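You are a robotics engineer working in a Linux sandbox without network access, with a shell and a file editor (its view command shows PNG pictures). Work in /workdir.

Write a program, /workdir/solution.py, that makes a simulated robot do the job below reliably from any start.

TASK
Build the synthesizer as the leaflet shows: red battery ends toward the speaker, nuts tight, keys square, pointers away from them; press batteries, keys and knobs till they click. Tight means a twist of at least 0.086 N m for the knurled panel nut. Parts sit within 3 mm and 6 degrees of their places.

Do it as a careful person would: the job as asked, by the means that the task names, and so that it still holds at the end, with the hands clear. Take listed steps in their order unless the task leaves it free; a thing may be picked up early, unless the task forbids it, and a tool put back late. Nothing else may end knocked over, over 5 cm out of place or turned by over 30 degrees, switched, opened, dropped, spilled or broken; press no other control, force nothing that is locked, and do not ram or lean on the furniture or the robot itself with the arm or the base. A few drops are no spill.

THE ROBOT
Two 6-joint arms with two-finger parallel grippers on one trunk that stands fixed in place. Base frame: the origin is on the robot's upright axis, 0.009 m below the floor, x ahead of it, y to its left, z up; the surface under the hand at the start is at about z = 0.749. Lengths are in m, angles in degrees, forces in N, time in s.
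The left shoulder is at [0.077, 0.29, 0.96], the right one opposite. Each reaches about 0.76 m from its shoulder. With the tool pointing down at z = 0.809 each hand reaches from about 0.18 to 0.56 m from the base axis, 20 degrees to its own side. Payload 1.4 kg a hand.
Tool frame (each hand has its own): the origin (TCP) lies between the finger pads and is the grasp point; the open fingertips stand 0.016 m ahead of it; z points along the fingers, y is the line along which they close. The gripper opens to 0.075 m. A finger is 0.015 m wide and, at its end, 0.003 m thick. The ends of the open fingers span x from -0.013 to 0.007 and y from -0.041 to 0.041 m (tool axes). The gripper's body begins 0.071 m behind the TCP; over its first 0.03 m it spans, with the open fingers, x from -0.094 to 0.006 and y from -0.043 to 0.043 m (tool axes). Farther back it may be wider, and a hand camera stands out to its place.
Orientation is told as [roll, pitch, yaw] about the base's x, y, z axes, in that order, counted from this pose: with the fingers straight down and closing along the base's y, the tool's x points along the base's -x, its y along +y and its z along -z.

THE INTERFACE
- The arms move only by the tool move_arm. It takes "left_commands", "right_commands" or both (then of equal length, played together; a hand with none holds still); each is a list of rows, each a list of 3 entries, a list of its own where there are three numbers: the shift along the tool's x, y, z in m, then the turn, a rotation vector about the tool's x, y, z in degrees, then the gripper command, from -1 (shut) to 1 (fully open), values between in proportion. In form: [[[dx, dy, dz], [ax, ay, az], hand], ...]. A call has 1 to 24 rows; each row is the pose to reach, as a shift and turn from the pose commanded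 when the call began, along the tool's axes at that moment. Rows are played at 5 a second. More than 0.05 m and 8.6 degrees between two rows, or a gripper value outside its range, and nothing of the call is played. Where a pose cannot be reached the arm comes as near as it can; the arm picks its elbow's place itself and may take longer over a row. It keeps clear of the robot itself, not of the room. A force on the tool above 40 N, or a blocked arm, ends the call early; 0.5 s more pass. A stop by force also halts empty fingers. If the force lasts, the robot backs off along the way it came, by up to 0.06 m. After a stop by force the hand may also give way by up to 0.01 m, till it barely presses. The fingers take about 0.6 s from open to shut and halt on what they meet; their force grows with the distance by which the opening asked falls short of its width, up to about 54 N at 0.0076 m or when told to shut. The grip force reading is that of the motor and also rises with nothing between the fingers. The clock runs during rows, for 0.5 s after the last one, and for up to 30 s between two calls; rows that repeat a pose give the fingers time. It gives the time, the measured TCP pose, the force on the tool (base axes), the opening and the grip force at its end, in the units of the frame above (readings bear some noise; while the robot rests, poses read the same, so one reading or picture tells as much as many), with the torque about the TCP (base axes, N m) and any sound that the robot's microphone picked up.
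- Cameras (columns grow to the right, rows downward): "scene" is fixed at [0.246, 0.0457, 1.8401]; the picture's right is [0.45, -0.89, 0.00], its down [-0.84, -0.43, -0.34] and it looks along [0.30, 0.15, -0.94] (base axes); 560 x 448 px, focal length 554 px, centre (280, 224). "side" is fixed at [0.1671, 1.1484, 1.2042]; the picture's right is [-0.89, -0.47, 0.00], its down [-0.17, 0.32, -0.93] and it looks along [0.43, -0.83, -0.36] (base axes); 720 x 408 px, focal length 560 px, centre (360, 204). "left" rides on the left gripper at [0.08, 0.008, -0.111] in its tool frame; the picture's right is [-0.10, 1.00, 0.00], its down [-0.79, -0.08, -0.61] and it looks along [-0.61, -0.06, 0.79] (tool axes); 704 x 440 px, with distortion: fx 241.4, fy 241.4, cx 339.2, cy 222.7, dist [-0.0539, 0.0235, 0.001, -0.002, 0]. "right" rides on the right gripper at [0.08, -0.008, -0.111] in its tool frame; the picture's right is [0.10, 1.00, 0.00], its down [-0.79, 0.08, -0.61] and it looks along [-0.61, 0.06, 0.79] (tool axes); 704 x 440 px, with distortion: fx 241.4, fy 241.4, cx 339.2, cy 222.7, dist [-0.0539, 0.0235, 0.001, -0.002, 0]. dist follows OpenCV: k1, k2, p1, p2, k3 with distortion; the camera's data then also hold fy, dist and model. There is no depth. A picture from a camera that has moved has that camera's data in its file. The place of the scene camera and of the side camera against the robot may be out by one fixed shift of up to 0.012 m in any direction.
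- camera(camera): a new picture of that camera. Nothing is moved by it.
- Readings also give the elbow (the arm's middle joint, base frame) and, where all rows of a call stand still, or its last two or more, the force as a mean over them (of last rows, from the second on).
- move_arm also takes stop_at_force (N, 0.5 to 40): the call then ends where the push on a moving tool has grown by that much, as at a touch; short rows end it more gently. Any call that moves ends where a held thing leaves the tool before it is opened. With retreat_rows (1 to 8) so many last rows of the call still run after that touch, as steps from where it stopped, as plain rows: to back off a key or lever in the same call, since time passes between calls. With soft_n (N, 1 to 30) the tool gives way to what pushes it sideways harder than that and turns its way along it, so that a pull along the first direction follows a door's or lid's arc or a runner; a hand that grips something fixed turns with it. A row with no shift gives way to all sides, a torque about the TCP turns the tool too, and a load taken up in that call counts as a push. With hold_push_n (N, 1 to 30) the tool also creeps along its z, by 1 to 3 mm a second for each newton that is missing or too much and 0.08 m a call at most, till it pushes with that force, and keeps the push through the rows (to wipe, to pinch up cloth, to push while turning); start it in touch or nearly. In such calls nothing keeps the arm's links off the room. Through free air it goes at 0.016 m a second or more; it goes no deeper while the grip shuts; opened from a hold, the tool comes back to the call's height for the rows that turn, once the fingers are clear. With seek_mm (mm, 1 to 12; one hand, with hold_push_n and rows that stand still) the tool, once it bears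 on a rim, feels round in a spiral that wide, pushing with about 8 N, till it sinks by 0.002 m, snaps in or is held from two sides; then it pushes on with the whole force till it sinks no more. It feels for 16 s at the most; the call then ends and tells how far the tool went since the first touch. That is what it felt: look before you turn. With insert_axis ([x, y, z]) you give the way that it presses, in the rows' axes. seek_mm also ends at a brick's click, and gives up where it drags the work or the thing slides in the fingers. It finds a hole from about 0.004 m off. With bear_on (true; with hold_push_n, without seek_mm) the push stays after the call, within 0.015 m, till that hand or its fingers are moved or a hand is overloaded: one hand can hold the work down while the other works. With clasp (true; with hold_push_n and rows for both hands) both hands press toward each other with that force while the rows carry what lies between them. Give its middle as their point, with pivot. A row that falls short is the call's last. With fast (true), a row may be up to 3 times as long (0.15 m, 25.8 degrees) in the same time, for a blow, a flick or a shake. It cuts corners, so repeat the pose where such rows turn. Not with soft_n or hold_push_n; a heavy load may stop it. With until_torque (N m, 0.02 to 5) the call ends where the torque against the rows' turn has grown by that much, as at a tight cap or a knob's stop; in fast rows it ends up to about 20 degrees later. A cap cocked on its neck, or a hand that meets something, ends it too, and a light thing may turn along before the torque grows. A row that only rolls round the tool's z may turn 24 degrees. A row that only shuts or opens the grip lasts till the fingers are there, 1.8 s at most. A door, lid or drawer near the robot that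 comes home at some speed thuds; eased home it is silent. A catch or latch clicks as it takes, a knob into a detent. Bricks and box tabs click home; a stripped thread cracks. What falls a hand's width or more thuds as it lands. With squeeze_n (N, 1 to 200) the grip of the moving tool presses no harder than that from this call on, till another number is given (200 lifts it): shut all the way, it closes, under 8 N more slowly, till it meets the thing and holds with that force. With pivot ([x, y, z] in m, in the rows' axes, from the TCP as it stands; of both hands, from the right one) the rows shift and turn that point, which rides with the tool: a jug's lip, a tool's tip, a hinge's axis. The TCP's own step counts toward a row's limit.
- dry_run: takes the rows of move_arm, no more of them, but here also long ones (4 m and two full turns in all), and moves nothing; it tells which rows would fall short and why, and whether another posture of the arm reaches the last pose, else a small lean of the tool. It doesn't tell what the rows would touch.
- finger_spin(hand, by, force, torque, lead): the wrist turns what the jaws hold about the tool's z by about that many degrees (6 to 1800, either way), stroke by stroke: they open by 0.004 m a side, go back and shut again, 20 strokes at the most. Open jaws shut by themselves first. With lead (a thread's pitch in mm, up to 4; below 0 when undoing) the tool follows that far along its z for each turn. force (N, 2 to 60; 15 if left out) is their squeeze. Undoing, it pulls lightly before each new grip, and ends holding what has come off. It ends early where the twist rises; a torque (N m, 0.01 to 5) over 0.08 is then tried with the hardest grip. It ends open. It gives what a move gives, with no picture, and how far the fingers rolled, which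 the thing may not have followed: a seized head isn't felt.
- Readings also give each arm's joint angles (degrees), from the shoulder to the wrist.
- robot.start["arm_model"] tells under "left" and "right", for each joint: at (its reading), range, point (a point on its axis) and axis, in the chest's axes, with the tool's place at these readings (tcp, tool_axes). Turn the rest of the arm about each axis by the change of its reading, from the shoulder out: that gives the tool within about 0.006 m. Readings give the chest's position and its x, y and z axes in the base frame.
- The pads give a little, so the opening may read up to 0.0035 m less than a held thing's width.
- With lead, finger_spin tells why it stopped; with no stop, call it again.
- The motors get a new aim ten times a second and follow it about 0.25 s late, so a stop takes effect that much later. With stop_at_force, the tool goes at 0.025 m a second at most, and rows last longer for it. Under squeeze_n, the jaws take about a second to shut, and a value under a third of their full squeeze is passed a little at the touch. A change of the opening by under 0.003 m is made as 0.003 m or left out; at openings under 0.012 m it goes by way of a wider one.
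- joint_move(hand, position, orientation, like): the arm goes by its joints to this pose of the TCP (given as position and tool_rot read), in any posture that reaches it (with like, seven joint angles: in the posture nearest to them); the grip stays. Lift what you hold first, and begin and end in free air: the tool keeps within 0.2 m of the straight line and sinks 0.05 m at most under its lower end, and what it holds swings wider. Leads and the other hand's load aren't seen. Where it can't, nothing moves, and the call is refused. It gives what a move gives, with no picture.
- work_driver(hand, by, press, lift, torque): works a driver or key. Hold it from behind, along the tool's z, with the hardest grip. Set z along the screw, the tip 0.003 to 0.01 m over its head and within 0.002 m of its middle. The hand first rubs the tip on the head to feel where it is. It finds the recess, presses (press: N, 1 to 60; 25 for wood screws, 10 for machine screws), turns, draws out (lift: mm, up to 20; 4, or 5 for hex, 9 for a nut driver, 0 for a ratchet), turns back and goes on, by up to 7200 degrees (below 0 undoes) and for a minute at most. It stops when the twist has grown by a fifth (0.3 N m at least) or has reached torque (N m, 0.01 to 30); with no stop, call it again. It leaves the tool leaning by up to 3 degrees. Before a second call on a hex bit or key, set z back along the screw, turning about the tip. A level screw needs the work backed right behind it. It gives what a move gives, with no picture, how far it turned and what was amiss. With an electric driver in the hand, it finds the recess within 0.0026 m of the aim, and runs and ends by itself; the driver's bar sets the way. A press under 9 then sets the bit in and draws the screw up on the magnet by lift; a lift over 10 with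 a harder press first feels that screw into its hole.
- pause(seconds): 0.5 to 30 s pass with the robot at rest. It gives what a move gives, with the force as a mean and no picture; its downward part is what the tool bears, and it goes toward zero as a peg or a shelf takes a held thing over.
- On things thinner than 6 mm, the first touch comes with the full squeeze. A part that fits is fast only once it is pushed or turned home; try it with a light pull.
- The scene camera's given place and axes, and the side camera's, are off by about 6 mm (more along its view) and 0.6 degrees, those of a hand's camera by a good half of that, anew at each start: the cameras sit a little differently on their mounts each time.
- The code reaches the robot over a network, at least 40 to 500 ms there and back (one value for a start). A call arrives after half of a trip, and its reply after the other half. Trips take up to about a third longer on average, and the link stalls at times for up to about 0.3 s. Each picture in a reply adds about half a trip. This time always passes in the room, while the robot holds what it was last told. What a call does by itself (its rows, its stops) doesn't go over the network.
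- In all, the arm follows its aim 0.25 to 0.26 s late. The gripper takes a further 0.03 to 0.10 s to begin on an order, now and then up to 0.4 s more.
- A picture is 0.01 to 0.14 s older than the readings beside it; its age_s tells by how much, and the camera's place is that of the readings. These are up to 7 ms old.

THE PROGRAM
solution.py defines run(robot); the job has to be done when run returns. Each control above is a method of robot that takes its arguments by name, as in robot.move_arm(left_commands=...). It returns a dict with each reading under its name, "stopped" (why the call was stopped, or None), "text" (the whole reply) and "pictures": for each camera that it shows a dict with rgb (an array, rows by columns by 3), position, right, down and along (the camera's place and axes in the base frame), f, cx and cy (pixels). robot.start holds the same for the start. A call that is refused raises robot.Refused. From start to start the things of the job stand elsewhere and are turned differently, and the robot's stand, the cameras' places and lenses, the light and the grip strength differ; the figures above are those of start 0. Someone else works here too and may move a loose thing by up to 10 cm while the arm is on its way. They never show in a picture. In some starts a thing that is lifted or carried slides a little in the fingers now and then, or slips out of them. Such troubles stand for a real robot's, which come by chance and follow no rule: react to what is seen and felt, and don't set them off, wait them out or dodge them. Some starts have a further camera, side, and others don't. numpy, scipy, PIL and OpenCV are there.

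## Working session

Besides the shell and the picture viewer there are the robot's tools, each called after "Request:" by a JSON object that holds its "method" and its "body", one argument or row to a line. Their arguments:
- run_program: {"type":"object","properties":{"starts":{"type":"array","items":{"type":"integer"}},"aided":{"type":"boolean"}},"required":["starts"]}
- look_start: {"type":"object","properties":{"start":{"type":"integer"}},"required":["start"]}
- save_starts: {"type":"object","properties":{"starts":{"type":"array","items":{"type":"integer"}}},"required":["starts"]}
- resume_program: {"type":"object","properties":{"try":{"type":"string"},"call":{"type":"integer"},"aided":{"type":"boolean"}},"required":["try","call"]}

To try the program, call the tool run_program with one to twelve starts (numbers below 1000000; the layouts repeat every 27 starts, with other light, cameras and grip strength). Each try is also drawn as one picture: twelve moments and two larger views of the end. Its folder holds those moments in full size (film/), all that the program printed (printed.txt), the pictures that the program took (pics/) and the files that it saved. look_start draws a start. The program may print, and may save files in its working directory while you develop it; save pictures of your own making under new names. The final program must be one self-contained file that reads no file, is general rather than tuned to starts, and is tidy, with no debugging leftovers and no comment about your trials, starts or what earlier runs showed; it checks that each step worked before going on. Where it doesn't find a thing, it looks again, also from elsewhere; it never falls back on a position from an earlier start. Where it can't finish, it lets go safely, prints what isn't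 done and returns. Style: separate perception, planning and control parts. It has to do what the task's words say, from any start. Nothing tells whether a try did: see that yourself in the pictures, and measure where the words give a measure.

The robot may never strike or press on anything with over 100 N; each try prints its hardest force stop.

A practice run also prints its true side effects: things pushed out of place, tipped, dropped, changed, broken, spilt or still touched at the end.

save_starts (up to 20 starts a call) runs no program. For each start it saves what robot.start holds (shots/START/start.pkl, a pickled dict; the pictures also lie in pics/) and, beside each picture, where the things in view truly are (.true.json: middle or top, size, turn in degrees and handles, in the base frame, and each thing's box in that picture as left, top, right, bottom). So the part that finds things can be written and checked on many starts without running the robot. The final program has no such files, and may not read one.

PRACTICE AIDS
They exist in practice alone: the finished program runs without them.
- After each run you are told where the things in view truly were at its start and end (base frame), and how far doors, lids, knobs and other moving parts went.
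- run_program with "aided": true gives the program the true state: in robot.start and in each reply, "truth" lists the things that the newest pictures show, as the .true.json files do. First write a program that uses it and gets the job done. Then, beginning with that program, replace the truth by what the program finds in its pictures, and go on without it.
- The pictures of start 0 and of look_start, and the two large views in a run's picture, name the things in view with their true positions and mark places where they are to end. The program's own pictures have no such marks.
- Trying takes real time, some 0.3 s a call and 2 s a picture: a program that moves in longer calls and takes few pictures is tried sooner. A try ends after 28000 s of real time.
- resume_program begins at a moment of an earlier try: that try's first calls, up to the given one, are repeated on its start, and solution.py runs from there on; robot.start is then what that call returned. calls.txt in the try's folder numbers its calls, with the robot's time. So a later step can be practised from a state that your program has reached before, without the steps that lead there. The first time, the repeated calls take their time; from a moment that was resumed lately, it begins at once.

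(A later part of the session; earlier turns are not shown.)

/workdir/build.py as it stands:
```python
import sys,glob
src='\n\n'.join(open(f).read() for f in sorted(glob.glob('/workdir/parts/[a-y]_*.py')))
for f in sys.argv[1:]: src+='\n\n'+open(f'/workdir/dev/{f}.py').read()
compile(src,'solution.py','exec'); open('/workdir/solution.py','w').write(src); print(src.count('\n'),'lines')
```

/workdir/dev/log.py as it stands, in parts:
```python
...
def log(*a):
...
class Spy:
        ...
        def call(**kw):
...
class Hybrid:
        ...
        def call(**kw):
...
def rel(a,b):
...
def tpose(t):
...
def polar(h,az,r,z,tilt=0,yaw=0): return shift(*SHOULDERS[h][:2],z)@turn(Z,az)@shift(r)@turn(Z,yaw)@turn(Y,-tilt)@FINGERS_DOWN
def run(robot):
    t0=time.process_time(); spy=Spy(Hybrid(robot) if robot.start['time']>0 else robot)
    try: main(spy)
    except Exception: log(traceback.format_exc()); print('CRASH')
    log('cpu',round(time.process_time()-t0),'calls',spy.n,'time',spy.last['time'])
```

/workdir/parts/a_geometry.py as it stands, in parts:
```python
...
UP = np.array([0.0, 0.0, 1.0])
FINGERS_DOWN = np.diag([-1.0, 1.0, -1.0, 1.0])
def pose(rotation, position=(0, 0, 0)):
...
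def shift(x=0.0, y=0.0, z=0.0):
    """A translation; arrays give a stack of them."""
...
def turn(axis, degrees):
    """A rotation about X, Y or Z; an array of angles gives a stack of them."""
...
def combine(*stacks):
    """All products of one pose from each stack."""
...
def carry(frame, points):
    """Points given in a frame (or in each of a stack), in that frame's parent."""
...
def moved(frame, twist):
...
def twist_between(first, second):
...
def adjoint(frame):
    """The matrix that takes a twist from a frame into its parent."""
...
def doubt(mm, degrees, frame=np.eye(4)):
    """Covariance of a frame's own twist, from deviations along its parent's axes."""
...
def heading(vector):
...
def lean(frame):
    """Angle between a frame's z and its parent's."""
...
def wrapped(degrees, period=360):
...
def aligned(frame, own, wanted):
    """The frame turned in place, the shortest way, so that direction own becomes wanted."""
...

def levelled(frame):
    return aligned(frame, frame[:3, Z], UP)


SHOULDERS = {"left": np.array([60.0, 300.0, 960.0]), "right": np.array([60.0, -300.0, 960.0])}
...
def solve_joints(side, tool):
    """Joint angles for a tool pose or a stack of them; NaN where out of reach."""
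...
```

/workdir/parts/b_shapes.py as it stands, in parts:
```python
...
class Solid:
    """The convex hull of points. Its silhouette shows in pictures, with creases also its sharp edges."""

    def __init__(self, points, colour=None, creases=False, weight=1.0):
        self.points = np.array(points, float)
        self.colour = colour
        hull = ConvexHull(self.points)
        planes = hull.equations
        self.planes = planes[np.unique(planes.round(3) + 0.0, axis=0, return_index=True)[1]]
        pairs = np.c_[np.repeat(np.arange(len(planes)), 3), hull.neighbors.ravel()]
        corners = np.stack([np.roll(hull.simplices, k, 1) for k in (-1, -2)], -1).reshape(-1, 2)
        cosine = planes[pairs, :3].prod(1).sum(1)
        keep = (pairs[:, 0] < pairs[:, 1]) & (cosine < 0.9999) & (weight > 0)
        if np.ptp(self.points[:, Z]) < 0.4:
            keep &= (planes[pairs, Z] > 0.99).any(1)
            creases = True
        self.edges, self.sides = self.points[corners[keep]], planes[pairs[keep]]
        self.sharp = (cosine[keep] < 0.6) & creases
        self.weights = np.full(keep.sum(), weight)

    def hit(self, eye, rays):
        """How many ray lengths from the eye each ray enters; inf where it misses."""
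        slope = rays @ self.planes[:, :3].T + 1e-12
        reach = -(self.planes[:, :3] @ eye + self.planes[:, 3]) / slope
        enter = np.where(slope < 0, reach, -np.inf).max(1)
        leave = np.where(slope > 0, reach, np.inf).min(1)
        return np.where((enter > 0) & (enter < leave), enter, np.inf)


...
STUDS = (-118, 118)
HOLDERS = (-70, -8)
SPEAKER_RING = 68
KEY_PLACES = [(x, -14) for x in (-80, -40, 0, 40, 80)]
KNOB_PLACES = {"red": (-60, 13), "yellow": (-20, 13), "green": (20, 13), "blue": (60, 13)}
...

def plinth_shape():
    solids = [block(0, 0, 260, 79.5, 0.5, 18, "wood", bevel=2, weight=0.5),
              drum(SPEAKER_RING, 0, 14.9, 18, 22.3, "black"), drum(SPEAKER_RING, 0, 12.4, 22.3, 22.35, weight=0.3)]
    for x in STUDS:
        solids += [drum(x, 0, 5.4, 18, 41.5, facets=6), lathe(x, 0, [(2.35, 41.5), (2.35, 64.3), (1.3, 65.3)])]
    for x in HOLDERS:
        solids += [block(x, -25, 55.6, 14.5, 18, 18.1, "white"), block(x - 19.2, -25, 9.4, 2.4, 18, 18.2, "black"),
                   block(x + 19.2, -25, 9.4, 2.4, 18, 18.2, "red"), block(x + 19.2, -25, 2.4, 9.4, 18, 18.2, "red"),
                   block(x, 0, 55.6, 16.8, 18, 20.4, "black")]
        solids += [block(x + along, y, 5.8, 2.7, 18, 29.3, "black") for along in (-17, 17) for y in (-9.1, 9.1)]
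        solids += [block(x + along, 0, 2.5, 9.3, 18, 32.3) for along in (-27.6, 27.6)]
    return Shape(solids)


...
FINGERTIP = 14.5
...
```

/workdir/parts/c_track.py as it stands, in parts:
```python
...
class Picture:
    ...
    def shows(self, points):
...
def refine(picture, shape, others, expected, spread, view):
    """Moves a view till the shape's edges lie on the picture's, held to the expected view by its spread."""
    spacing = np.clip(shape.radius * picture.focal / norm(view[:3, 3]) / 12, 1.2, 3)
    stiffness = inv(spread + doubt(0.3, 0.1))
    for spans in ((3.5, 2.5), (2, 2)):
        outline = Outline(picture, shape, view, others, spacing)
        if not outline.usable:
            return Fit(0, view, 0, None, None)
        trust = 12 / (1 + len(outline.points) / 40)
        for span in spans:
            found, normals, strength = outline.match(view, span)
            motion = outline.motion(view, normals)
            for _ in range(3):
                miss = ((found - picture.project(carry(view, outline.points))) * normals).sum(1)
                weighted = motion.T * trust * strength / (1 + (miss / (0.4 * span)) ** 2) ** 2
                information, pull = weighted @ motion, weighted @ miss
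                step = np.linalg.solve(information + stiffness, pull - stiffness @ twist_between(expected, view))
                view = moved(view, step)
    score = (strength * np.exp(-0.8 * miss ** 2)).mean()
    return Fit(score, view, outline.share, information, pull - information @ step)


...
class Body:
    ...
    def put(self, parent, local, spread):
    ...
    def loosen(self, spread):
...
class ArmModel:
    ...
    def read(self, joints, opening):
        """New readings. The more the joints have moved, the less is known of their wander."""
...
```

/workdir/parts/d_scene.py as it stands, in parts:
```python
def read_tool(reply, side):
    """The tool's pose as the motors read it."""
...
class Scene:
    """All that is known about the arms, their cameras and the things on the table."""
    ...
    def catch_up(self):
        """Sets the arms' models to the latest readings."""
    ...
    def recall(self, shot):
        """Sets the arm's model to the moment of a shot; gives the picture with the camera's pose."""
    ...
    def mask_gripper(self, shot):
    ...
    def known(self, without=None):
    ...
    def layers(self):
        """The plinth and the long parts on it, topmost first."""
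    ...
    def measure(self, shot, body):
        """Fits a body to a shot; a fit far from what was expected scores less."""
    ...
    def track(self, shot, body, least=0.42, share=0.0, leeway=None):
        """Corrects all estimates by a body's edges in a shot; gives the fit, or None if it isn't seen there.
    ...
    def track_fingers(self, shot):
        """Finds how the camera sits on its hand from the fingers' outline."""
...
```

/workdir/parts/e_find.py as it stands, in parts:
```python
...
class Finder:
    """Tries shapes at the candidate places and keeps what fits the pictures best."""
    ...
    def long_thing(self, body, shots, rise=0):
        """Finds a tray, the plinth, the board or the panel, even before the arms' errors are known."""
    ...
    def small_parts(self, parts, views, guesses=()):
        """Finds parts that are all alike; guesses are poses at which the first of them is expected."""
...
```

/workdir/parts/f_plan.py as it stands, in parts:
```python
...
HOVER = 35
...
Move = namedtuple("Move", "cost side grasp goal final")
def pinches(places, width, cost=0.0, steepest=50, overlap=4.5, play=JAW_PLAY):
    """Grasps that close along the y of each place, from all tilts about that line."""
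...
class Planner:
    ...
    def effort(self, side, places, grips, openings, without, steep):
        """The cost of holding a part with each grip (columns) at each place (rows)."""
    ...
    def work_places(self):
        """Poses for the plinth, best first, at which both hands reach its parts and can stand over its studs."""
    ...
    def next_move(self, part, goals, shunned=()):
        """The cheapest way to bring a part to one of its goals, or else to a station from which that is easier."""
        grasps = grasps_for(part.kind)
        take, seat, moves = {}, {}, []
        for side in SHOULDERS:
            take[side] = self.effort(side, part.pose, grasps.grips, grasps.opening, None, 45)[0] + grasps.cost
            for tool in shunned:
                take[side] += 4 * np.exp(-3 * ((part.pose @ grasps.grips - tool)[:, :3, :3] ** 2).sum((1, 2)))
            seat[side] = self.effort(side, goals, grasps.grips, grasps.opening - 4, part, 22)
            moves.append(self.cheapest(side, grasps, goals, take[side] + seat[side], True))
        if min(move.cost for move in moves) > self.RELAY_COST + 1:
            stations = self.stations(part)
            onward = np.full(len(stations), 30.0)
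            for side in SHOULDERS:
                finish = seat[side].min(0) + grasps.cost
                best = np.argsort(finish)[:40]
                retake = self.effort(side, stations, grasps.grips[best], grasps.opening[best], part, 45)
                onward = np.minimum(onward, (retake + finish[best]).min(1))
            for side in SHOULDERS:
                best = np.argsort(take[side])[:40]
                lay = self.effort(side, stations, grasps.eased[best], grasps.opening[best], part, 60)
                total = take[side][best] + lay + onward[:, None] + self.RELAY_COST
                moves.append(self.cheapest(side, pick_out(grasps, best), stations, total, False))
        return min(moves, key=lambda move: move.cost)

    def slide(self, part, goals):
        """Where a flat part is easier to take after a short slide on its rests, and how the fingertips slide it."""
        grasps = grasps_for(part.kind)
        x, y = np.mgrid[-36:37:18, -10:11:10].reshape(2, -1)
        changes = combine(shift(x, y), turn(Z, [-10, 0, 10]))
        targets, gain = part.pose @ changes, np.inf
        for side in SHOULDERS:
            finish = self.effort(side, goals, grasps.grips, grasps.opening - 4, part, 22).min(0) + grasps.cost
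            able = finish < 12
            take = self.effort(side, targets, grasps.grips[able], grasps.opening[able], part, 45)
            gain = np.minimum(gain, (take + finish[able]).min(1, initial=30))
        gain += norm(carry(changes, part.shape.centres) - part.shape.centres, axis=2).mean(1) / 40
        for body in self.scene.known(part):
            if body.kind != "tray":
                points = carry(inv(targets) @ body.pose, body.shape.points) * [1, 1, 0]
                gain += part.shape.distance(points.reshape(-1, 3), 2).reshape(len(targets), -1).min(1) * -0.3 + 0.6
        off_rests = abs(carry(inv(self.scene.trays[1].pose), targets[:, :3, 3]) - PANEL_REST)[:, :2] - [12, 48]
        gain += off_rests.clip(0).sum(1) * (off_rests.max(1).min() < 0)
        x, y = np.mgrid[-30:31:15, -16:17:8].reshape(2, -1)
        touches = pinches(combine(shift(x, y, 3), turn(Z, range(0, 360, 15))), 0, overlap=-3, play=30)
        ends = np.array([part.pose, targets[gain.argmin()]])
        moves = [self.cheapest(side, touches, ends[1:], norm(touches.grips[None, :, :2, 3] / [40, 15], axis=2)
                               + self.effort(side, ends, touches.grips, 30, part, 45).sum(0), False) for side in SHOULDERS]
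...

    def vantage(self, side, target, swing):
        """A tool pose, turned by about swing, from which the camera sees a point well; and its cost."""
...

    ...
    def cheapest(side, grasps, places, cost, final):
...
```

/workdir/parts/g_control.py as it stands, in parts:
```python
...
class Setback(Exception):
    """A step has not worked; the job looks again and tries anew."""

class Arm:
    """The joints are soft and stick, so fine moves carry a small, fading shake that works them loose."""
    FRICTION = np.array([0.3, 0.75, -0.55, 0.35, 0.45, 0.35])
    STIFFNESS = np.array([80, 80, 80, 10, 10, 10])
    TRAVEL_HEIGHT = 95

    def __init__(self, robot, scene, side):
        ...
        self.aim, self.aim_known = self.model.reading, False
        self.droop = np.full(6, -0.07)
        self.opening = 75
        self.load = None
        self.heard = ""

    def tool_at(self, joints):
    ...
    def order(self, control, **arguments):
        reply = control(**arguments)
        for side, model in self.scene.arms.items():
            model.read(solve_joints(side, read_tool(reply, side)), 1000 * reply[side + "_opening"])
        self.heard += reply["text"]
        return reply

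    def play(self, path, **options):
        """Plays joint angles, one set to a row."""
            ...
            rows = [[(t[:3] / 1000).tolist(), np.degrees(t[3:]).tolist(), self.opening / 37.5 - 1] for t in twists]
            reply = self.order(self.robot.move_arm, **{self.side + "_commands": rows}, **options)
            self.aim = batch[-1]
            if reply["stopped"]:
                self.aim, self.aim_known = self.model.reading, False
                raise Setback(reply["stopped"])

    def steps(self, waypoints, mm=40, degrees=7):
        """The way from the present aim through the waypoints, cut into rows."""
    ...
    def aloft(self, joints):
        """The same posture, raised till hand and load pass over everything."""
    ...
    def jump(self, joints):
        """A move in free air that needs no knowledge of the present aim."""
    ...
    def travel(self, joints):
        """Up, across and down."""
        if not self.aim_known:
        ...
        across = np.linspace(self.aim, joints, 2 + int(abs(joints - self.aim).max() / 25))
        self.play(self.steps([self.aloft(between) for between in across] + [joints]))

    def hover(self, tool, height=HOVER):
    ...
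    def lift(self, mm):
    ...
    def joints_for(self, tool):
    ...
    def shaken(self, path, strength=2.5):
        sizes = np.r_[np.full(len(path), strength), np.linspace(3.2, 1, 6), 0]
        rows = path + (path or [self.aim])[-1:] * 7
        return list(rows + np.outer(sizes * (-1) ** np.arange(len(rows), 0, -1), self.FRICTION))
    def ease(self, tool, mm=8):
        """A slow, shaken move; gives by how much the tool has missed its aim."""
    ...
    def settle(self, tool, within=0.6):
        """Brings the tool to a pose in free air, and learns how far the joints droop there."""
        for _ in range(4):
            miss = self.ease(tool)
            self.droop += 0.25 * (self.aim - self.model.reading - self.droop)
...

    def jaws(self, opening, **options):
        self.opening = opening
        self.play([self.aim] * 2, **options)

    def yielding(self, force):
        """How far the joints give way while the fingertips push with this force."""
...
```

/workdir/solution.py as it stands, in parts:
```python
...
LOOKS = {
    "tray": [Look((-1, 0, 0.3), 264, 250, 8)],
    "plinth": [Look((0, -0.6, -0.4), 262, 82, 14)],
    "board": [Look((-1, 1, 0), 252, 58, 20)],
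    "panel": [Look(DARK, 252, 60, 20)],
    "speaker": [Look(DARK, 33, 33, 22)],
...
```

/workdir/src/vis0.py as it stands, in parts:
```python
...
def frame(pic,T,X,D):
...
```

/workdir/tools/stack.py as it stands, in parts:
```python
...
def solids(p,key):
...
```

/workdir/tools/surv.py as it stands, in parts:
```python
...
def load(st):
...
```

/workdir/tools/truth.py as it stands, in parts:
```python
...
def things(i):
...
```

```bash
cd /workdir && python - <<'E'
s=open('parts/g_control.py').read()
s=s.replace("[80, 80, 80, 10, 10, 10]","[80, 80, 80, 10, 10, 5]")
s=s.replace("self.droop = np.full(6, -0.07)","self.droop = np.array([0, 0, -0.2, 0.1, -0.05, 0])")
s=s.replace('''        self.heard = ""
''','''        self.snapped = False
''')
s=s.replace('''        reply = control(**arguments)
        for side, model in self.scene.arms.items():
            model.read(solve_joints(side, read_tool(reply, side)), 1000 * reply[side + "_opening"])
        self.heard += reply["text"]
        return reply
''','''        try:
            reply = self.scene.readings = control(**arguments)
        except self.robot.Refused as refusal:
            raise Setback(str(refusal)) from refusal
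        self.scene.catch_up()
        self.snapped |= any(sound in str(reply.get("heard")) for sound in ("snap", "click"))
        if reply["stopped"]:
            self.aim, self.aim_known = self.model.reading, False
            raise Setback(reply["stopped"])
''')
s=s.replace('''            reply = self.order(self.robot.move_arm, **{self.side + "_commands": rows}, **options)
            self.aim = batch[-1]
            if reply["stopped"]:
                self.aim, self.aim_known = self.model.reading, False
                raise Setback(reply["stopped"])
''','''            self.order(self.robot.move_arm, **{self.side + "_commands": rows}, **options)
            self.aim = batch[-1]
''')
s=s.replace('''        self.play(self.steps([self.aloft(between) for between in across] + [joints]))
''','''        self.play(self.steps([self.aloft(between) for between in across] + [joints]) + [joints])
        self.aim_known = abs(self.aim - self.model.reading).max() < 4
''')
s=s.replace("np.linspace(3.2, 1, 6), 0]","np.linspace(3, 0.8, 12), 0]").replace("[-1:] * 7","[-1:] * 13")
s=s.replace("for _ in range(4):\n            miss","for _ in range(3):\n            miss")
s=s.replace('''    def jaws(self, opening, **options):
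        self.opening = opening
        self.play([self.aim] * 2, **options)
''','''    def open_to(self, opening):
        self.opening, self.load = opening, None
        self.play([self.aim] * 2)

    def grip(self, squeeze):
        """Shuts the jaws and gives their opening. A part that shifts as they close may stop the call."""
        self.opening, joints = 0, self.aim
        try:
            self.play([joints] * 2, squeeze_n=squeeze)
        except Setback:
            self.play([joints] * 4, squeeze_n=squeeze)
        return self.model.opening
''')
s+='''
    def press(self, forces):
        """Pushes down harder and harder till something snaps home, and eases off again."""
        touching = self.model.reading + self.droop
        for force in forces:
            if not self.snapped:
                self.play(self.steps([touching + self.yielding(-force * UP)], 6, 3))
        self.play(self.steps([touching], 12, 4))
'''
open('parts/g_control.py','w').write(s)
E
cat > parts/h_job.py <<'E'
# =============================================================================
# The job 1: looking around
# =============================================================================

NUDGED = doubt((5, 5, 0), (0, 0, 3))
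SLID = doubt(3, 7)


class Lookout:
    """Takes the cameras to where something is to be seen. One arm works at a time; the other waits aside."""
    # Bearing and distance from the shoulder, height over the table, outward tilt.
    PARKED = {"left": (50, 250, 185, 0), "right": (-50, 250, 185, 0)}
    ROUNDS = {
        "left": [(50, 260, 140, 0), (40, 460, 150, 10), (18, 470, 215, 15), (15, 340, 140, 0), (0, 250, 140, 0),
                 (-15, 460, 150, 10), (-25, 330, 225, 0), (-42, 460, 140, 10), (-50, 260, 140, 0)],
        "right": [(-10, 260, 140, 0), (-5, 460, 150, 10), (20, 470, 215, 15), (42, 460, 140, 10), (22, 360, 140, 0),
                  (45, 260, 140, 0), (15, 230, 140, 0)]}

    def __init__(self, robot, scene, planner):
        self.robot, self.scene, self.planner = robot, scene, planner
        self.finder = Finder(scene)
        self.arms = {side: Arm(robot, scene, side) for side in SHOULDERS}
        self.active = None
        self.random = np.random.default_rng(0)
        self.rounds_made = 0

    def posture(self, side, bearing, distance, height, tilt):
        place = shift(*SHOULDERS[side][:2], self.scene.table.pose[Z, 3] + height) @ turn(Z, bearing) @ shift(distance)
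        return solve_joints(side, place @ turn(Y, -tilt) @ FINGERS_DOWN)

    def spread_arms(self):
        for side in ("right", "left"):
            self.arms[side].jump(self.posture(side, *self.PARKED[side]))

    def use(self, side):
        """Parks the arm that worked last, unless it is this one."""
        if self.active not in (side, None):
            self.arms[self.active].travel(self.posture(self.active, *self.PARKED[self.active]))
        self.active = side
        return self.arms.get(side)

    def shoot(self, arm):
        shot = self.scene.shot(arm.side, self.robot.camera(camera=arm.side)["pictures"][arm.side])
        self.scene.recall(shot)
        if arm.opening:
            self.scene.track_fingers(shot)
        self.scene.mask_gripper(shot)
        return shot

    def shoot_from(self, side, joints):
        arm = self.use(side)
        arm.opening = 75
        arm.travel(joints)
        return self.shoot(arm)

    def circle(self, target, swings=(-45, 0, 45)):
        """Shots of a point from several sides."""
        side = min(SHOULDERS, key=lambda side: norm(target - SHOULDERS[side]) - 60 * (side == self.active))
        tools = [self.planner.vantage(side, target, swing + self.random.uniform(-8, 8)) for swing in swings]
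        return [self.shoot_from(side, self.arms[side].joints_for(tool)) for cost, tool in tools if np.isfinite(cost)]

    def follow(self, body, shots, leeway=None):
        """Tracks a body through shots, nearest first; gives how many of them show it."""
        scene, count = self.scene, 0
        for shot in sorted(shots, key=lambda shot: norm(shot.picture.reported[:3, 3] - body.pose[:3, 3])):
            scene.recall(shot)
            count += scene.track(shot, body, 0.47, 0.25, None if count else leeway) is not None
        return count

    def views(self, shots):
        """The shots, each with its camera's pose as the long things in it tell."""
        scene, views = self.scene, []
        for shot in shots:
            scene.recall(shot)
            for body in scene.known():
                if body.kind in LONG_KINDS:
                    scene.track(shot, body, 0.55, 0.25)
            views.append(scene.recall(shot))
        return views

    def see_stack(self, shot):
        """Tracks the plinth with the layers on it; tells whether any of them shows."""
        self.scene.plinth.loosen(0.04 * NUDGED)
        if not any([self.scene.track(shot, body, 0.5, 0.08) for body in self.scene.layers()]):
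            self.scene.plinth.loosen(NUDGED)
            return any([self.scene.track(shot, body, 0.47, 0.2) for body in self.scene.layers()])
        return True

    def find_long(self, body, shots):
        """Looks for a long thing where it was, else all over the shots. A covered plinth is found by its top layer."""
        scene = self.scene
        top = scene.layers()[0] if body is scene.plinth else body
        if body.parent:
            body.loosen(NUDGED)
            if self.follow(top, shots, SLID * 4 if body.kind in RESTS else None):
                return True
        if top is body:
            return self.finder.long_thing(body, shots) and self.follow(body, shots) > 0
        seat = top.local
        found = self.finder.long_thing(top, shots, seat[Z, 3] - RESTS[top.kind][0])
        if found:
            body.put(scene.table, flat_under(top.local @ inv(seat)), NUDGED)
        top.put(body, seat, doubt(0.5, 0.3))
        return found and self.follow(top, shots) > 0

    def survey(self):
        """Looks over the whole table with both hands, each time from other places, and finds all loose things."""
        scene, shots = self.scene, []
        loose = [part for part in scene.parts if part.kind not in LONG_KINDS and part.parent is not scene.plinth]
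        for part in loose:
            part.parent = None
        for (side, stops), tray, others in zip(self.ROUNDS.items(), scene.trays, ([scene.plinth, scene.board], [scene.panel])):
            change = self.random.uniform([-8, 0, 0, 0], [8, 40, 30, 5]) * min(self.rounds_made, 1)
            own = [self.shoot_from(side, self.posture(side, *stop + change)) for stop in stops]
            if self.find_long(tray, own):
                own += sum((self.circle(point, [0]) for point in carry(tray.pose, [[70, -70, 15], [70, 70, 15]])), [])
            for body in others:
                if body.parent is not scene.plinth:
                    self.find_long(body, own)
            shots += own
        self.rounds_made += 1
        for body in [scene.plinth, scene.board, scene.panel, *scene.trays]:
            if body.parent is None:
                self.find_long(body, shots)
        views = self.views(shots)
        for name in LOOKS:
            alike = [part for part in loose if part.name == name]
            if alike:
                self.finder.small_parts(alike, views)
        scene.catch_up()

    def inspect(self, part, seat=None):
        """Looks closely at a part where it was last seen, and searches the table if it isn't there."""
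        for _ in range(3):
            if part.parent is None:
                self.survey()
            if part.parent:
                last = part.pose
                shots = self.circle(last[:3, 3])
                if part.kind in LONG_KINDS:
                    found = self.find_long(part, shots)
                else:
                    self.scene.plinth.loosen(0.2 * NUDGED)
                    views = self.views(shots)
                    guesses = [part.pose, self.scene.plinth.pose @ seat] * (part.parent is self.scene.plinth)
                    found = self.finder.small_parts([part], views, guesses)
                self.scene.catch_up()
                if found:
                    return
                self.finder.mistaken.append(last[:3, 3])
                part.parent = None
        raise Lost(f"the {part.name} isn't to be found")


# =============================================================================
# The job 2: handling the parts
# =============================================================================

class Hands:
    """Takes, fits, lays down, presses and tightens, and checks each of these."""
    SQUEEZE = {"battery": 40, "speaker": 30}

    def __init__(self, scene, planner, lookout):
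        self.scene, self.planner, self.lookout = scene, planner, lookout
        self.taken_from = None

    def approach(self, part, move):
        """Brings the hand down to a part, looking on the way that it still lies there."""
        arm, grip = self.lookout.use(move.side), move.grasp.grips
        arm.opening = move.grasp.opening
        arm.hover(part.pose @ grip)
        part.loosen(doubt((1, 1, 0), (0, 0, 1), part.pose))
        if not self.scene.track(self.lookout.shoot(arm), part, 0.36, leeway=doubt((4, 4, 0), (0, 0, 3), part.pose)):
            raise Setback(f"the {part.name} isn't where it was")
        arm.settle(shift(z=16) @ part.pose @ grip, 1.2)
        if not self.scene.track(self.lookout.shoot(arm), part, 0.33):
            raise Setback(f"the {part.name} isn't under the hand")
        return arm

    def pick(self, part, move):
        arm, grasp = self.approach(part, move), move.grasp
        miss = arm.ease(part.pose @ grasp.grips)
        if norm(miss) > 1.3:
            miss = arm.ease(shift(*-0.5 * miss) @ part.pose @ grasp.grips) - 0.5 * miss
        if miss[Z] > 3.5:
            raise Setback("the fingers don't get down")
        if abs(arm.grip(self.SQUEEZE.get(part.kind, 200)) + 1 - grasp.width) > 3.2:
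            raise Setback(f"the {part.name} isn't well between the fingers")
        # The pads centre and square the part; along them it stays as it lay.
        held = moved(np.eye(4), twist_between(arm.model.pose, part.pose @ grasp.grips) * [1, 0, 1, 0, 1, 0]) @ inv(grasp.grips)
        from_tips = adjoint(inv(held) @ shift(z=FINGERTIP - 2))
        spin = 7 if part.kind == "knob" or grasp.width < 10 else 1.5
        self.taken_from = Move(0, move.side, grasp._replace(eased=grasp.grips), part.pose, False)
        arm.load = part.put(arm.model, held, from_tips @ doubt((1, 0.3, 0.6), (1.5, 2, spin)) @ from_tips.T)
        arm.lift(30)
        self.check_grip(arm, grasp)

    @staticmethod
    def check_grip(arm, grasp):
        if arm.model.opening < 0.7 * grasp.width - 2:
            raise Setback(f"the {arm.load.name} has slipped out")

    def see_load(self, arm, shot):
        return self.scene.track(shot, arm.load, 0.4, leeway=doubt((3, 0.3, 3), (4, 10, 4), arm.load.local))

    def let_go(self, arm, parent, opening):
        part, place = arm.load, arm.load.pose
        part.put(parent, inv(parent.pose) @ place, doubt(1.5, 2))
        if part is self.scene.plinth:
            part.put(parent, flat_under(part.local), NUDGED)
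        arm.open_to(opening)
        arm.lift(HOVER)

    def lay(self, part, move):
        """Sets the held part down on a free place."""
        arm, tool = self.lookout.arms[move.side], move.goal @ move.grasp.eased
        arm.hover(tool)
        self.see_load(arm, self.lookout.shoot(arm))
        lowest, floor = (carry(place, part.shape.points)[:, Z].min() for place in (tool @ part.local, move.goal))
        arm.ease(shift(z=min(floor - lowest, 6) - 1) @ tool, 5)
        self.let_go(arm, self.scene.table, move.grasp.opening)

    def slide(self, part, move):
        """Slides a flat part by bearing on it lightly with the fingertips."""
        arm, grip = self.approach(part, move), move.grasp.grips
        arm.ease(shift(z=-6) @ part.pose @ grip, 3)
        arm.ease(shift(z=-7) @ move.goal @ grip, 3)
        part.put(self.scene.table, inv(self.scene.table.pose) @ move.goal, NUDGED)
        arm.lift(HOVER)

    def fit(self, part, move):
        """Lowers the held part onto its seat, and lets go once it has sunk in."""
        arm, plinth, lookout = self.lookout.arms[move.side], self.scene.plinth, self.lookout
        seat, clear = inv(plinth.pose) @ move.goal, CLEAR_OF_SEAT[part.kind]

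        def tool(x=0.0, y=0.0, z=0.0):
            return plinth.pose @ shift(x, y, z) @ seat @ inv(part.local)

        arm.hover(tool(y=-50 * (part.kind in RESTS)), clear + 25)
        if not lookout.see_stack(lookout.shoot(arm)):
            raise Displaced("the plinth isn't where it was")
        for attempt, offset in enumerate(((0, 0), (0, 0), (0, 1.5), (0, -1.5))):
            self.check_grip(arm, move.grasp)
            for _ in range(3):
                aimed = tool(*offset, clear)
                arm.settle(aimed)
                shot = lookout.shoot(arm)
                self.see_load(arm, shot)
                if not lookout.see_stack(shot) and part.kind not in RESTS:
                    raise Displaced("the plinth isn't under the hand")
                if norm(carry(aimed, GAUGE) - carry(tool(*offset, clear), GAUGE), axis=1).max() < 1:
                    break
            arm.snapped = False
            arm.ease(tool(*offset, -3), 2)
            if (inv(plinth.pose @ seat) @ part.pose)[Z, 3] < SUNK_IN[part.kind]:
                if part.kind in CLICKING:
                    arm.press((10, 17, 24))
                self.let_go(arm, plinth, move.grasp.opening - 4)
                return arm.snapped
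            arm.lift(clear + 3)
        raise Setback(f"the {part.name} doesn't go onto its seat")

    def push_home(self, part):
        """Presses a part that sits on its seat with the shut fingertips; tells whether it snapped."""
        move = self.planner.fingertips_on(part)
        arm, top = self.lookout.use(move.side), inv(self.scene.plinth.pose) @ move.goal @ move.grasp.grips
        arm.opening = 0
        arm.hover(move.goal @ move.grasp.grips, 25)
        if not self.lookout.see_stack(self.lookout.shoot(arm)):
            raise Displaced("the plinth isn't where it was")
        arm.settle(shift(z=7) @ self.scene.plinth.pose @ top, 1)
        arm.snapped = False
        arm.ease(shift(z=-4) @ self.scene.plinth.pose @ top, 2)
        arm.press((12, 20, 27, 33, 37))
        arm.lift(HOVER)
        return arm.snapped

    def tighten(self, nut, seat):
        """Turns a nut down stroke by stroke till it resists, then gives it a firm last twist."""
        plinth, lookout = self.scene.plinth, self.lookout
        side = min(SHOULDERS, key=lambda side: norm(nut.pose[:3, 3] - SHOULDERS[side]))
        arm, rise = lookout.use(side), np.clip(nut.local[Z, 3] - seat[Z, 3], 0, NUT_TRAVEL)

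        def tool(angle, height):
            place = shift(*carry(plinth.pose @ seat, [0, 0, rise + 11.5 + height])[0])
            return place @ turn(Z, heading(place[:3, 3] - SHOULDERS[side]) + angle) @ FINGERS_DOWN

        def sweep(start, end, step, height):
            angles = np.linspace(start, end, 2 + int(abs(end - start) / step))
            return np.array([arm.joints_for(tool(angle, height)) for angle in angles])

        arm.opening = 30
        arm.hover(tool(STROKE, 0), 22)
        for _ in range(24):
            if not lookout.see_stack(lookout.shoot(arm)):
                raise Displaced("the plinth isn't where it was")
            arm.settle(tool(STROKE, 0), 1.2)
            if abs(arm.grip(30) - 15.5) > 2.5:
                raise Setback("the nut isn't between the fingers")
            resisted = arm.wind(sweep(STROKE, -STROKE, 7.9, -5))
            angle = wrapped(heading(arm.model.pose[:3, X]) - heading(tool(0, 0)[:3, X]))
            tight = resisted and angle > STROKE - 35 and arm.wrench(arm.joints_for(tool(angle, -10)), NUT_TWIST)
            arm.open_to(30)
            if tight:
                arm.lift(HOVER)
                return
            rise = max(rise - NUT_PITCH * (STROKE - angle) / 360, 0)
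            arm.play(list(sweep(angle, STROKE, 12, 0)), fast=True)
        raise Setback("the nut doesn't get tight")

    def recover(self):
        """After a setback: puts a held part back where it lay, and brings the hand clear."""
        arm = self.lookout.arms[self.lookout.active or "left"]
        for last_chance in (False, False, True):
            try:
                if arm.load and (last_chance or arm.model.opening < 2.5):
                    self.let_go(arm, self.scene.table, min(arm.model.opening + 10, 75))
                elif arm.load:
                    self.lay(arm.load, self.taken_from)
                else:
                    arm.open_to(max(arm.opening, min(arm.model.opening + 8, 75) * (arm.opening == 0)))
                    arm.lift(20)
                return
            except Setback:
                continue


# =============================================================================
# The job 3: the leaflet's steps
# =============================================================================

class Assembly:
    ATTEMPTS = 12

    def __init__(self, robot):
        self.scene = scene = Scene(robot.start)
        self.planner = Planner(scene)
        self.lookout = Lookout(robot, scene, self.planner)
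        self.hands = Hands(scene, self.planner, self.lookout)
        self.steps = list(zip(scene.parts, [None, *SEATS]))

    def build(self):
        self.lookout.spread_arms()
        while self.steps:
            part, seat = self.steps[0]
            if seat is None:
                self.bring_plinth()
            else:
                self.install(part, seat)
            self.steps.pop(0)

    def bring_plinth(self):
        """Stands the plinth where both hands can work on it."""
        plinth, shunned = self.scene.plinth, []
        for attempt in range(self.ATTEMPTS):
            try:
                self.lookout.inspect(plinth)
                places = self.planner.work_places()
                ends = [[x, 0, 0] for x in STUDS]
                if norm(carry(places, ends) - carry(plinth.pose, ends), axis=2).max(1).min() < 25 + 10 * attempt:
                    return
                move = self.planner.next_move(plinth, places, shunned)
                self.hands.pick(plinth, move)
                self.hands.lay(plinth, move)
            except Setback:
                self.hands.recover()
        raise Lost("the plinth can't be brought within reach")

    def install(self, part, seat):
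        """Brings a part onto its seat, by way of free places where need be, and makes it fast."""
        shunned, in_view, fast, presses = [], False, False, 0
        for _ in range(self.ATTEMPTS):
            move = None
            try:
                if not in_view:
                    self.lookout.inspect(part, seat)
                if self.sits(part, seat, SUNK_IN[part.kind]):
                    if self.sits(part, seat, 2.5) and (fast or presses > 2 or part.kind not in (*CLICKING, "nut")):
                        return
                    if part.kind == "nut":
                        self.hands.tighten(part, seat)
                        fast = True
                    else:
                        fast, presses = self.hands.push_home(part) or fast, presses + 1
                    part.local[Z, 3] = seat[Z, 3]
                else:
                    move, fast = self.plan(part, seat, shunned), False
                    tried = part.pose @ move.grasp.grips
                    if move.grasp.width == 0:
                        self.hands.slide(part, move)
                    else:
                        self.hands.pick(part, move)
                        fast = self.hands.fit(part, move) if move.final else self.hands.lay(part, move)
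                in_view = part.parent is self.scene.plinth and self.glance(part)
            except Setback as setback:
                self.hands.recover()
                in_view = False
                if isinstance(setback, Displaced):
                    self.bring_plinth()
                elif move:
                    shunned.append(tried)
        raise Lost(f"the {part.name} can't be brought home")

    def plan(self, part, seat, shunned):
        goals = combine(self.scene.plinth.pose, seat, SYMMETRIES.get(part.kind, np.eye(4)))
        move = self.planner.next_move(part, goals, shunned)
        if part is self.scene.panel and move.cost > 6.5:
            move = min(move, self.planner.slide(part, goals), key=lambda option: option.cost)
        if not np.isfinite(move.cost):
            raise Setback(f"the {part.name} is out of reach")
        return move

    def glance(self, part):
        """One look, from where the hand is, at a part that it has just left on the plinth."""
        shot = self.lookout.shoot(self.lookout.arms[self.lookout.active])
        part.loosen(doubt(1, 1.5))
        return self.lookout.see_stack(shot) and self.scene.track(shot, part, 0.45, 0.25) is not None

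    def sits(self, part, seat, proud):
        """Whether a part stands square on its seat, at most that much too high; it then counts as on the plinth."""
        plinth = self.scene.plinth
        miss = inv(plinth.pose @ seat) @ part.pose
        askew = abs(wrapped(heading(miss[:3, X]), {"speaker": 1, "nut": 1, "key": 90}.get(part.kind, 360)))
        tilt = abs(np.degrees(miss[Z, X])) if part.kind == "battery" else lean(miss)
        sitting = norm(miss[:2, 3]) < 3 and -4 < miss[Z, 3] < proud and askew < 5.5 and tilt < (3 if part.kind in RESTS else 9)
        if sitting and part.parent is not plinth:
            part.put(plinth, seat @ miss, doubt(0.5, 0.5))
        return sitting


def run(robot):
    assembly = Assembly(robot)
    try:
        assembly.build()
    except (Lost, Setback) as reason:
        print(f"Stopped: {reason}. Not done:", ", ".join(part.name for part, _ in assembly.steps))
        assembly.hands.recover()
    try:
        assembly.lookout.use(None)
    except Setback as reason:
        print("The hand could not be parked:", reason)
E
python - <<'E'
s=open('parts/g_control.py').read()
s=s.replace('''class Arm:''','''class Displaced(Setback):
    """The plinth has been moved."""


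class Lost(Exception):
    """The job can't go on."""


class Arm:''',1)
s+='''
    def wind(self, path):
        """Turns what the jaws hold along a path, leading the joints by their friction; tells whether it resisted."""
        try:
            self.play(list(path + 0.8 * abs(self.FRICTION) * np.tanh(np.gradient(path, axis=0) / 0.15))[1:], until_torque=0.11)
        except Setback:
            return True
        return False

    def wrench(self, joints, twist):
        """Turns on clockwise in small steps; tells whether the wrist came to bear this twist, friction aside."""
        self.play([joints] * 2, squeeze_n=200)
        for _ in range(10):
            self.play([self.aim + 0.7 * np.eye(6)[5]] * 2)
            if np.radians((self.aim - self.model.reading - self.FRICTION)[5]) * self.STIFFNESS[5] > twist:
                return True
        return False
'''
open('parts/g_control.py','w').write(s)
s=open('parts/a_geometry.py').read()
s=s.replace('''def levelled(frame):
    return aligned(frame, frame[:3, Z], UP)
''','''def flat_under(frame):
    """The level pose at height zero with the frame's place and heading."""
    return shift(*frame[:2, 3]) @ turn(Z, heading(frame[:3, X]))
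''')
open('parts/a_geometry.py','w').write(s)
s=open('parts/b_shapes.py').read()
s=s.replace('''

def plinth_shape''','''
# Where the parts belong in the plinth's frame, in the leaflet's order.
SEATS = [*shift(HOLDERS, 0, 28.7), shift(SPEAKER_RING, 0, 28.2), shift(z=42.3), shift(z=51.7), *shift(STUDS, 0, 61.2),
         *(shift(x, y, 63.2) for x, y in [*KNOB_PLACES.values(), *KEY_PLACES])]
SYMMETRIES = {"battery": turn(X, range(-30, 31, 10)), "speaker": turn(Z, range(0, 360, 15)),
              "nut": turn(Z, range(0, 360, 15)), "key": turn(Z, range(0, 360, 90))}
# Heights over a seat: at which a part touches nothing yet, and below which it has entered.
CLEAR_OF_SEAT = {"battery": 16, "speaker": 12, "board": 28, "panel": 20, "nut": 16, "knob": 17, "key": 15}
SUNK_IN = {"battery": 7.5, "speaker": 3, "board": 5, "panel": 5.5, "nut": 7.5, "knob": 7.5, "key": 6}
CLICKING = ("battery", "knob", "key")
NUT_PITCH, NUT_TRAVEL, NUT_TWIST, STROKE = 0.7, 5, 0.15, 94


def plinth_shape''',1)
open('parts/b_shapes.py','w').write(s)
s=open('parts/f_plan.py').read()
s=s.replace('''    def vantage(''','''    def fingertips_on(self, part):
        """How shut fingertips best stand on the top of a part."""
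        top = shift(*part.pose[:2, 3], carry(part.pose, part.shape.solids[0].points)[:, Z].max())[None]
        touches = pinches(turn(Z, range(0, 360, 15)), 0, steepest=20, overlap=-1.5, play=0)
        moves = []
        for side, shoulder in SHOULDERS.items():
            askew = abs(wrapped(heading(-touches.grips[:, :3, X]) - heading(top[0, :3, 3] - shoulder)))
            cost = self.effort(side, top, touches.grips, 0, part, 10) + askew / 60 + norm(top[0, :3, 3] - shoulder) / 200
            moves.append(self.cheapest(side, touches, top, cost, True))
        return min(moves, key=lambda move: move.cost)

    def vantage(''')
s=s.replace('''            seat[side] = self.effort(side, goals, grasps.grips, grasps.opening - 4, part, 22)
            moves.append(self.cheapest(side, grasps, goals, take[side] + seat[side], True))''','''            seat[side] = self.effort(side, shift(z=2) @ goals, grasps.grips, grasps.opening - 4, part, 22)
            moves.append(self.cheapest(side, grasps, goals, take[side] + seat[side] + 5 * (lean(part.pose) > 15), True))''')
s=s.replace("finish = self.effort(side, goals, grasps","finish = self.effort(side, shift(z=2) @ goals, grasps")
open('parts/f_plan.py','w').write(s)
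E
cat > dev/job.py <<'E'
_job_run=_final_run
def _ypr(T): return Rotation.from_matrix(T[:3,:3]).as_euler('ZYX',True).round(1)
def _true(b):
    c=[t for t in _TR[0] or [] if b.name in t['name']]
    if not c or not b.parent: return ''
    t=min(c,key=lambda t:norm(tpose(t)[:3,3]-b.pose[:3,3])); return f"[true d {(b.pose[:3,3]-tpose(t)[:3,3]).round(1)} yaw {wrapped(heading(b.pose[:,0])-t['yaw']):.1f} tilt {t['tilt']}]"
_TR=[None]; _SPY=[None]; _A=[None]
def _body(b): return f"{b.name} in {getattr(b.parent,'name',getattr(b.parent,'side',None))} {b.local[:3,3].round(1)} {_ypr(b.local)}"
def _fmt(a):
    if isinstance(a,Body): return a.name
    if isinstance(a,Move): return f"Move({a.cost:.1f} {a.side} w{a.grasp.width:.0f} t{180-lean(a.grasp.grips):.0f} x{a.grasp.grips[0,3]:.0f} {'final' if a.final else 'relay'} to {a.goal[:3,3].round()} {heading(a.goal[:,0]):.0f})"
    if isinstance(a,(bool,np.bool_,int,str)): return str(a)
    if isinstance(a,float): return f'{a:.1f}'
    if isinstance(a,np.ndarray) and a.ndim==1: return str(a.round(1))
    return ''
def _wrap(cls,name,pre=False,post=None):
    f=getattr(cls,name)
    def g(self,*a,**k):
        if pre: log(f'> {name}',*map(_fmt,a),f"#{_SPY[0].n} t{_SPY[0].last['time']:.0f}")
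        try: r=f(self,*a,**k)
        except (Setback,Lost) as e:
            if not hasattr(e,'seen'): e.seen=1; log('!!',name,type(e).__name__,e,f'#{_SPY[0].n}')
            raise
        if post: log(f'   {name}',_fmt(r),post(self,*a))
        return r
    setattr(cls,name,g)
def _after_survey(self): return ''.join(f'\n      {_body(b)} {_true(b)}' for b in self.scene.trays+self.scene.parts)
for _n in ('bring_plinth','install'): _wrap(Assembly,_n,True)
_wrap(Assembly,'plan')
_wrap(Assembly,'sits',post=lambda s,p,seat,proud:f'{rel(s.scene.plinth.pose@seat,p.pose).round(1)} {_true(p)}')
for _n in ('pick','lay','slide','fit','push_home','tighten','recover'): _wrap(Hands,_n,True,(lambda *a:'') if _n in('fit','push_home') else None)
_wrap(Hands,'see_load',post=lambda s,arm,shot:rel(np.eye(4),arm.load.local@s.taken_from.grasp.grips).round(1))
_wrap(Lookout,'survey',True,_after_survey)
_wrap(Lookout,'inspect',True,lambda s,p,*a:_body(p)+_true(p))
_wrap(Finder,'long_thing',post=lambda s,b,*a:_body(b))
_wrap(Arm,'grip',post=lambda *a:'')
_wrap(Arm,'press',post=lambda s,f:f'snapped {s.snapped}')
_wrap(Arm,'wrench',post=lambda s,*a:f"lag {(s.aim-s.model.reading)[5]:.1f} T {s.scene.readings[s.side+'_ft_torque']}")
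def _ease(self,tool,mm=8,_f=Arm.ease):
    r=_f(self,tool,mm)
    if mm<8 or norm(r)>2: log('   ease',mm,r.round(1))
    return r
Arm.ease=_ease
_seen=[]
def _track(self,shot,body,*a,_f=Scene.track,**k):
    r=_f(self,shot,body,*a,**k); import sys
    if body.kind!='fingers' and sys._getframe(1).f_code.co_name not in('views','follow','long_thing'):
        f=r or self.measure(shot,body); log(f"     see #{_SPY[0].n} {body.kind} {'' if r else 'NO '}{f.score:.2f}/{f.share:.2f}")
    return r
Scene.track=_track
def _sight(self,part,views,count,near,rise,_f=Finder.sightings):
    r=_f(self,part,views,count,near,rise); log('     sight',part.name,round(rise),*[f'{s.score:.2f}@{s.place[0,3]:.0f},{s.place[1,3]:.0f},t{lean(s.place):.0f}' for s in sorted(r,key=lambda s:-s.score)[:count+1]]); return r
Finder.sightings=_sight
def _init(self,robot,_f=Assembly.__init__): _A[0]=self; _f(self,robot)
Assembly.__init__=_init
def main(robot):
    _SPY[0]=robot; cam=robot.camera
    def camera(**k): r=cam(**k); _TR[0]=r.get('truth'); return r
    robot.camera=camera
    _job_run(robot); log('LEFT',len(_A[0].steps))
E
sed -i 's/^def run(robot):/_final_run=globals().get("run")\ndef run(robot):/' dev/log.py
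python build.py log job
```

```text
2025 lines
```

Request:
{"method": "run_program", "body": {
  "starts": [8,24],
  "aided": true
}}

```text
start 8: the program ran to its end; ended at 160 s after 87 calls; force stops 0; side effects: sy cell2 is still touched; picture: runs/015_start8/film.png
truly, at the start (base frame, m): synthesizer plinth middle [0.286, 0.098, 0.775], turned 17.0 degrees; speaker middle [0.36, 0.52, 0.76], turned -138.0 degrees; circuit board middle [0.58, 0.368, 0.768], turned -103.0 degrees; front panel middle [0.551, -0.152, 0.761], turned -92.0 degrees; battery middle [0.318, 0.42, 0.749], turned 87.0 degrees; battery middle [0.279, 0.425, 0.749], turned 80.0 degrees; knurled panel nut middle [0.353, -0.26, 0.756], turned -72.0 degrees; knurled panel nut middle [0.233, -0.014, 0.748], turned 27.0 degrees; key cap middle [0.453, -0.004, 0.748], turned -172.0 degrees; key cap middle [0.473, -0.099, 0.756], turned -92.0 degrees; key cap middle [0.471, -0.149, 0.756], turned -92.0 degrees; key cap middle [0.502, -0.051, 0.756], turned -157.0 degrees; key cap middle [0.483, -0.184, 0.756], turned 133.0 degrees; red knob middle [0.361, -0.193, 0.758], turned 26.0 degrees; yellow knob middle [0.306, -0.139, 0.75], turned 77.0 degrees; green knob middle [0.399, -0.126, 0.758], turned -110.0 degrees
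truly, at the end (base frame, m): synthesizer plinth middle [0.289, 0.145, 0.775], turned -90.0 degrees; speaker middle [0.36, 0.52, 0.76], turned -138.0 degrees; circuit board middle [0.58, 0.368, 0.768], turned -103.0 degrees; front panel middle [0.551, -0.152, 0.761], turned -92.0 degrees; battery middle [0.318, 0.42, 0.749], turned 87.0 degrees; battery middle [0.289, 0.213, 0.785], turned -90.0 degrees; knurled panel nut middle [0.353, -0.26, 0.756], turned -72.0 degrees; knurled panel nut middle [0.233, -0.014, 0.748], turned 27.0 degrees; key cap middle [0.453, -0.004, 0.748], turned -172.0 degrees; key cap middle [0.473, -0.099, 0.756], turned -92.0 degrees; key cap middle [0.471, -0.149, 0.756], turned -92.0 degrees; key cap middle [0.502, -0.051, 0.756], turned -157.0 degrees; key cap middle [0.483, -0.184, 0.756], turned 133.0 degrees; red knob middle [0.361, -0.193, 0.758], turned 26.0 degrees; yellow knob middle [0.306, -0.139, 0.75], turned 77.0 degrees; green knob middle [0.399, -0.126, 0.758], turned -110.0 degrees
CRASH

start 24: the program ran to its end; ended at 196 s after 90 calls; force stops 0; side effects: sy cell2 is still touched; picture: runs/015_start24/film.png
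truly, at the start (base frame, m): synthesizer plinth middle [0.397, 0.223, 0.768], turned 145.0 degrees; speaker middle [0.257, 0.397, 0.745], turned 2.0 degrees; circuit board middle [0.592, 0.449, 0.765], turned -95.0 degrees; front panel middle [0.526, -0.145, 0.755], turned -100.0 degrees; battery middle [0.484, 0.576, 0.75], turned 104.0 degrees; battery middle [0.506, 0.34, 0.75], turned -24.0 degrees; knurled panel nut middle [0.323, -0.019, 0.75], turned 104.0 degrees; knurled panel nut middle [0.324, -0.209, 0.75], turned 155.0 degrees; key cap middle [0.492, -0.013, 0.75], turned 110.0 degrees; key cap middle [0.456, -0.082, 0.75], turned -100.0 degrees; key cap middle [0.448, -0.132, 0.75], turned -100.0 degrees; key cap middle [0.464, -0.186, 0.75], turned -163.0 degrees; key cap middle [0.451, -0.229, 0.75], turned -99.0 degrees; red knob middle [0.236, -0.087, 0.743], turned 49.0 degrees; yellow knob middle [0.211, -0.001, 0.743], turned 79.0 degrees; green knob middle [0.347, 0.028, 0.743], turned 9.0 degrees
truly, at the end (base frame, m): synthesizer plinth middle [0.308, 0.21, 0.768], turned -90.0 degrees; speaker middle [0.257, 0.397, 0.745], turned 2.0 degrees; circuit board middle [0.592, 0.449, 0.765], turned -95.0 degrees; front panel middle [0.526, -0.145, 0.755], turned -100.0 degrees; battery middle [0.484, 0.577, 0.75], turned 104.0 degrees; battery middle [0.307, 0.279, 0.78], turned -90.0 degrees; knurled panel nut middle [0.323, -0.019, 0.75], turned 104.0 degrees; knurled panel nut middle [0.324, -0.209, 0.75], turned 155.0 degrees; key cap middle [0.492, -0.013, 0.75], turned 110.0 degrees; key cap middle [0.456, -0.082, 0.75], turned -100.0 degrees; key cap middle [0.448, -0.132, 0.75], turned -100.0 degrees; key cap middle [0.464,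 -0.186, 0.75], turned -163.0 degrees; key cap middle [0.451, -0.229, 0.75], turned -99.0 degrees; red knob middle [0.236, -0.087, 0.743], turned 49.0 degrees; yellow knob middle [0.211, -0.001, 0.743], turned 79.0 degrees; green knob middle [0.347, 0.028, 0.743], turned 9.0 degrees
CRASH
```

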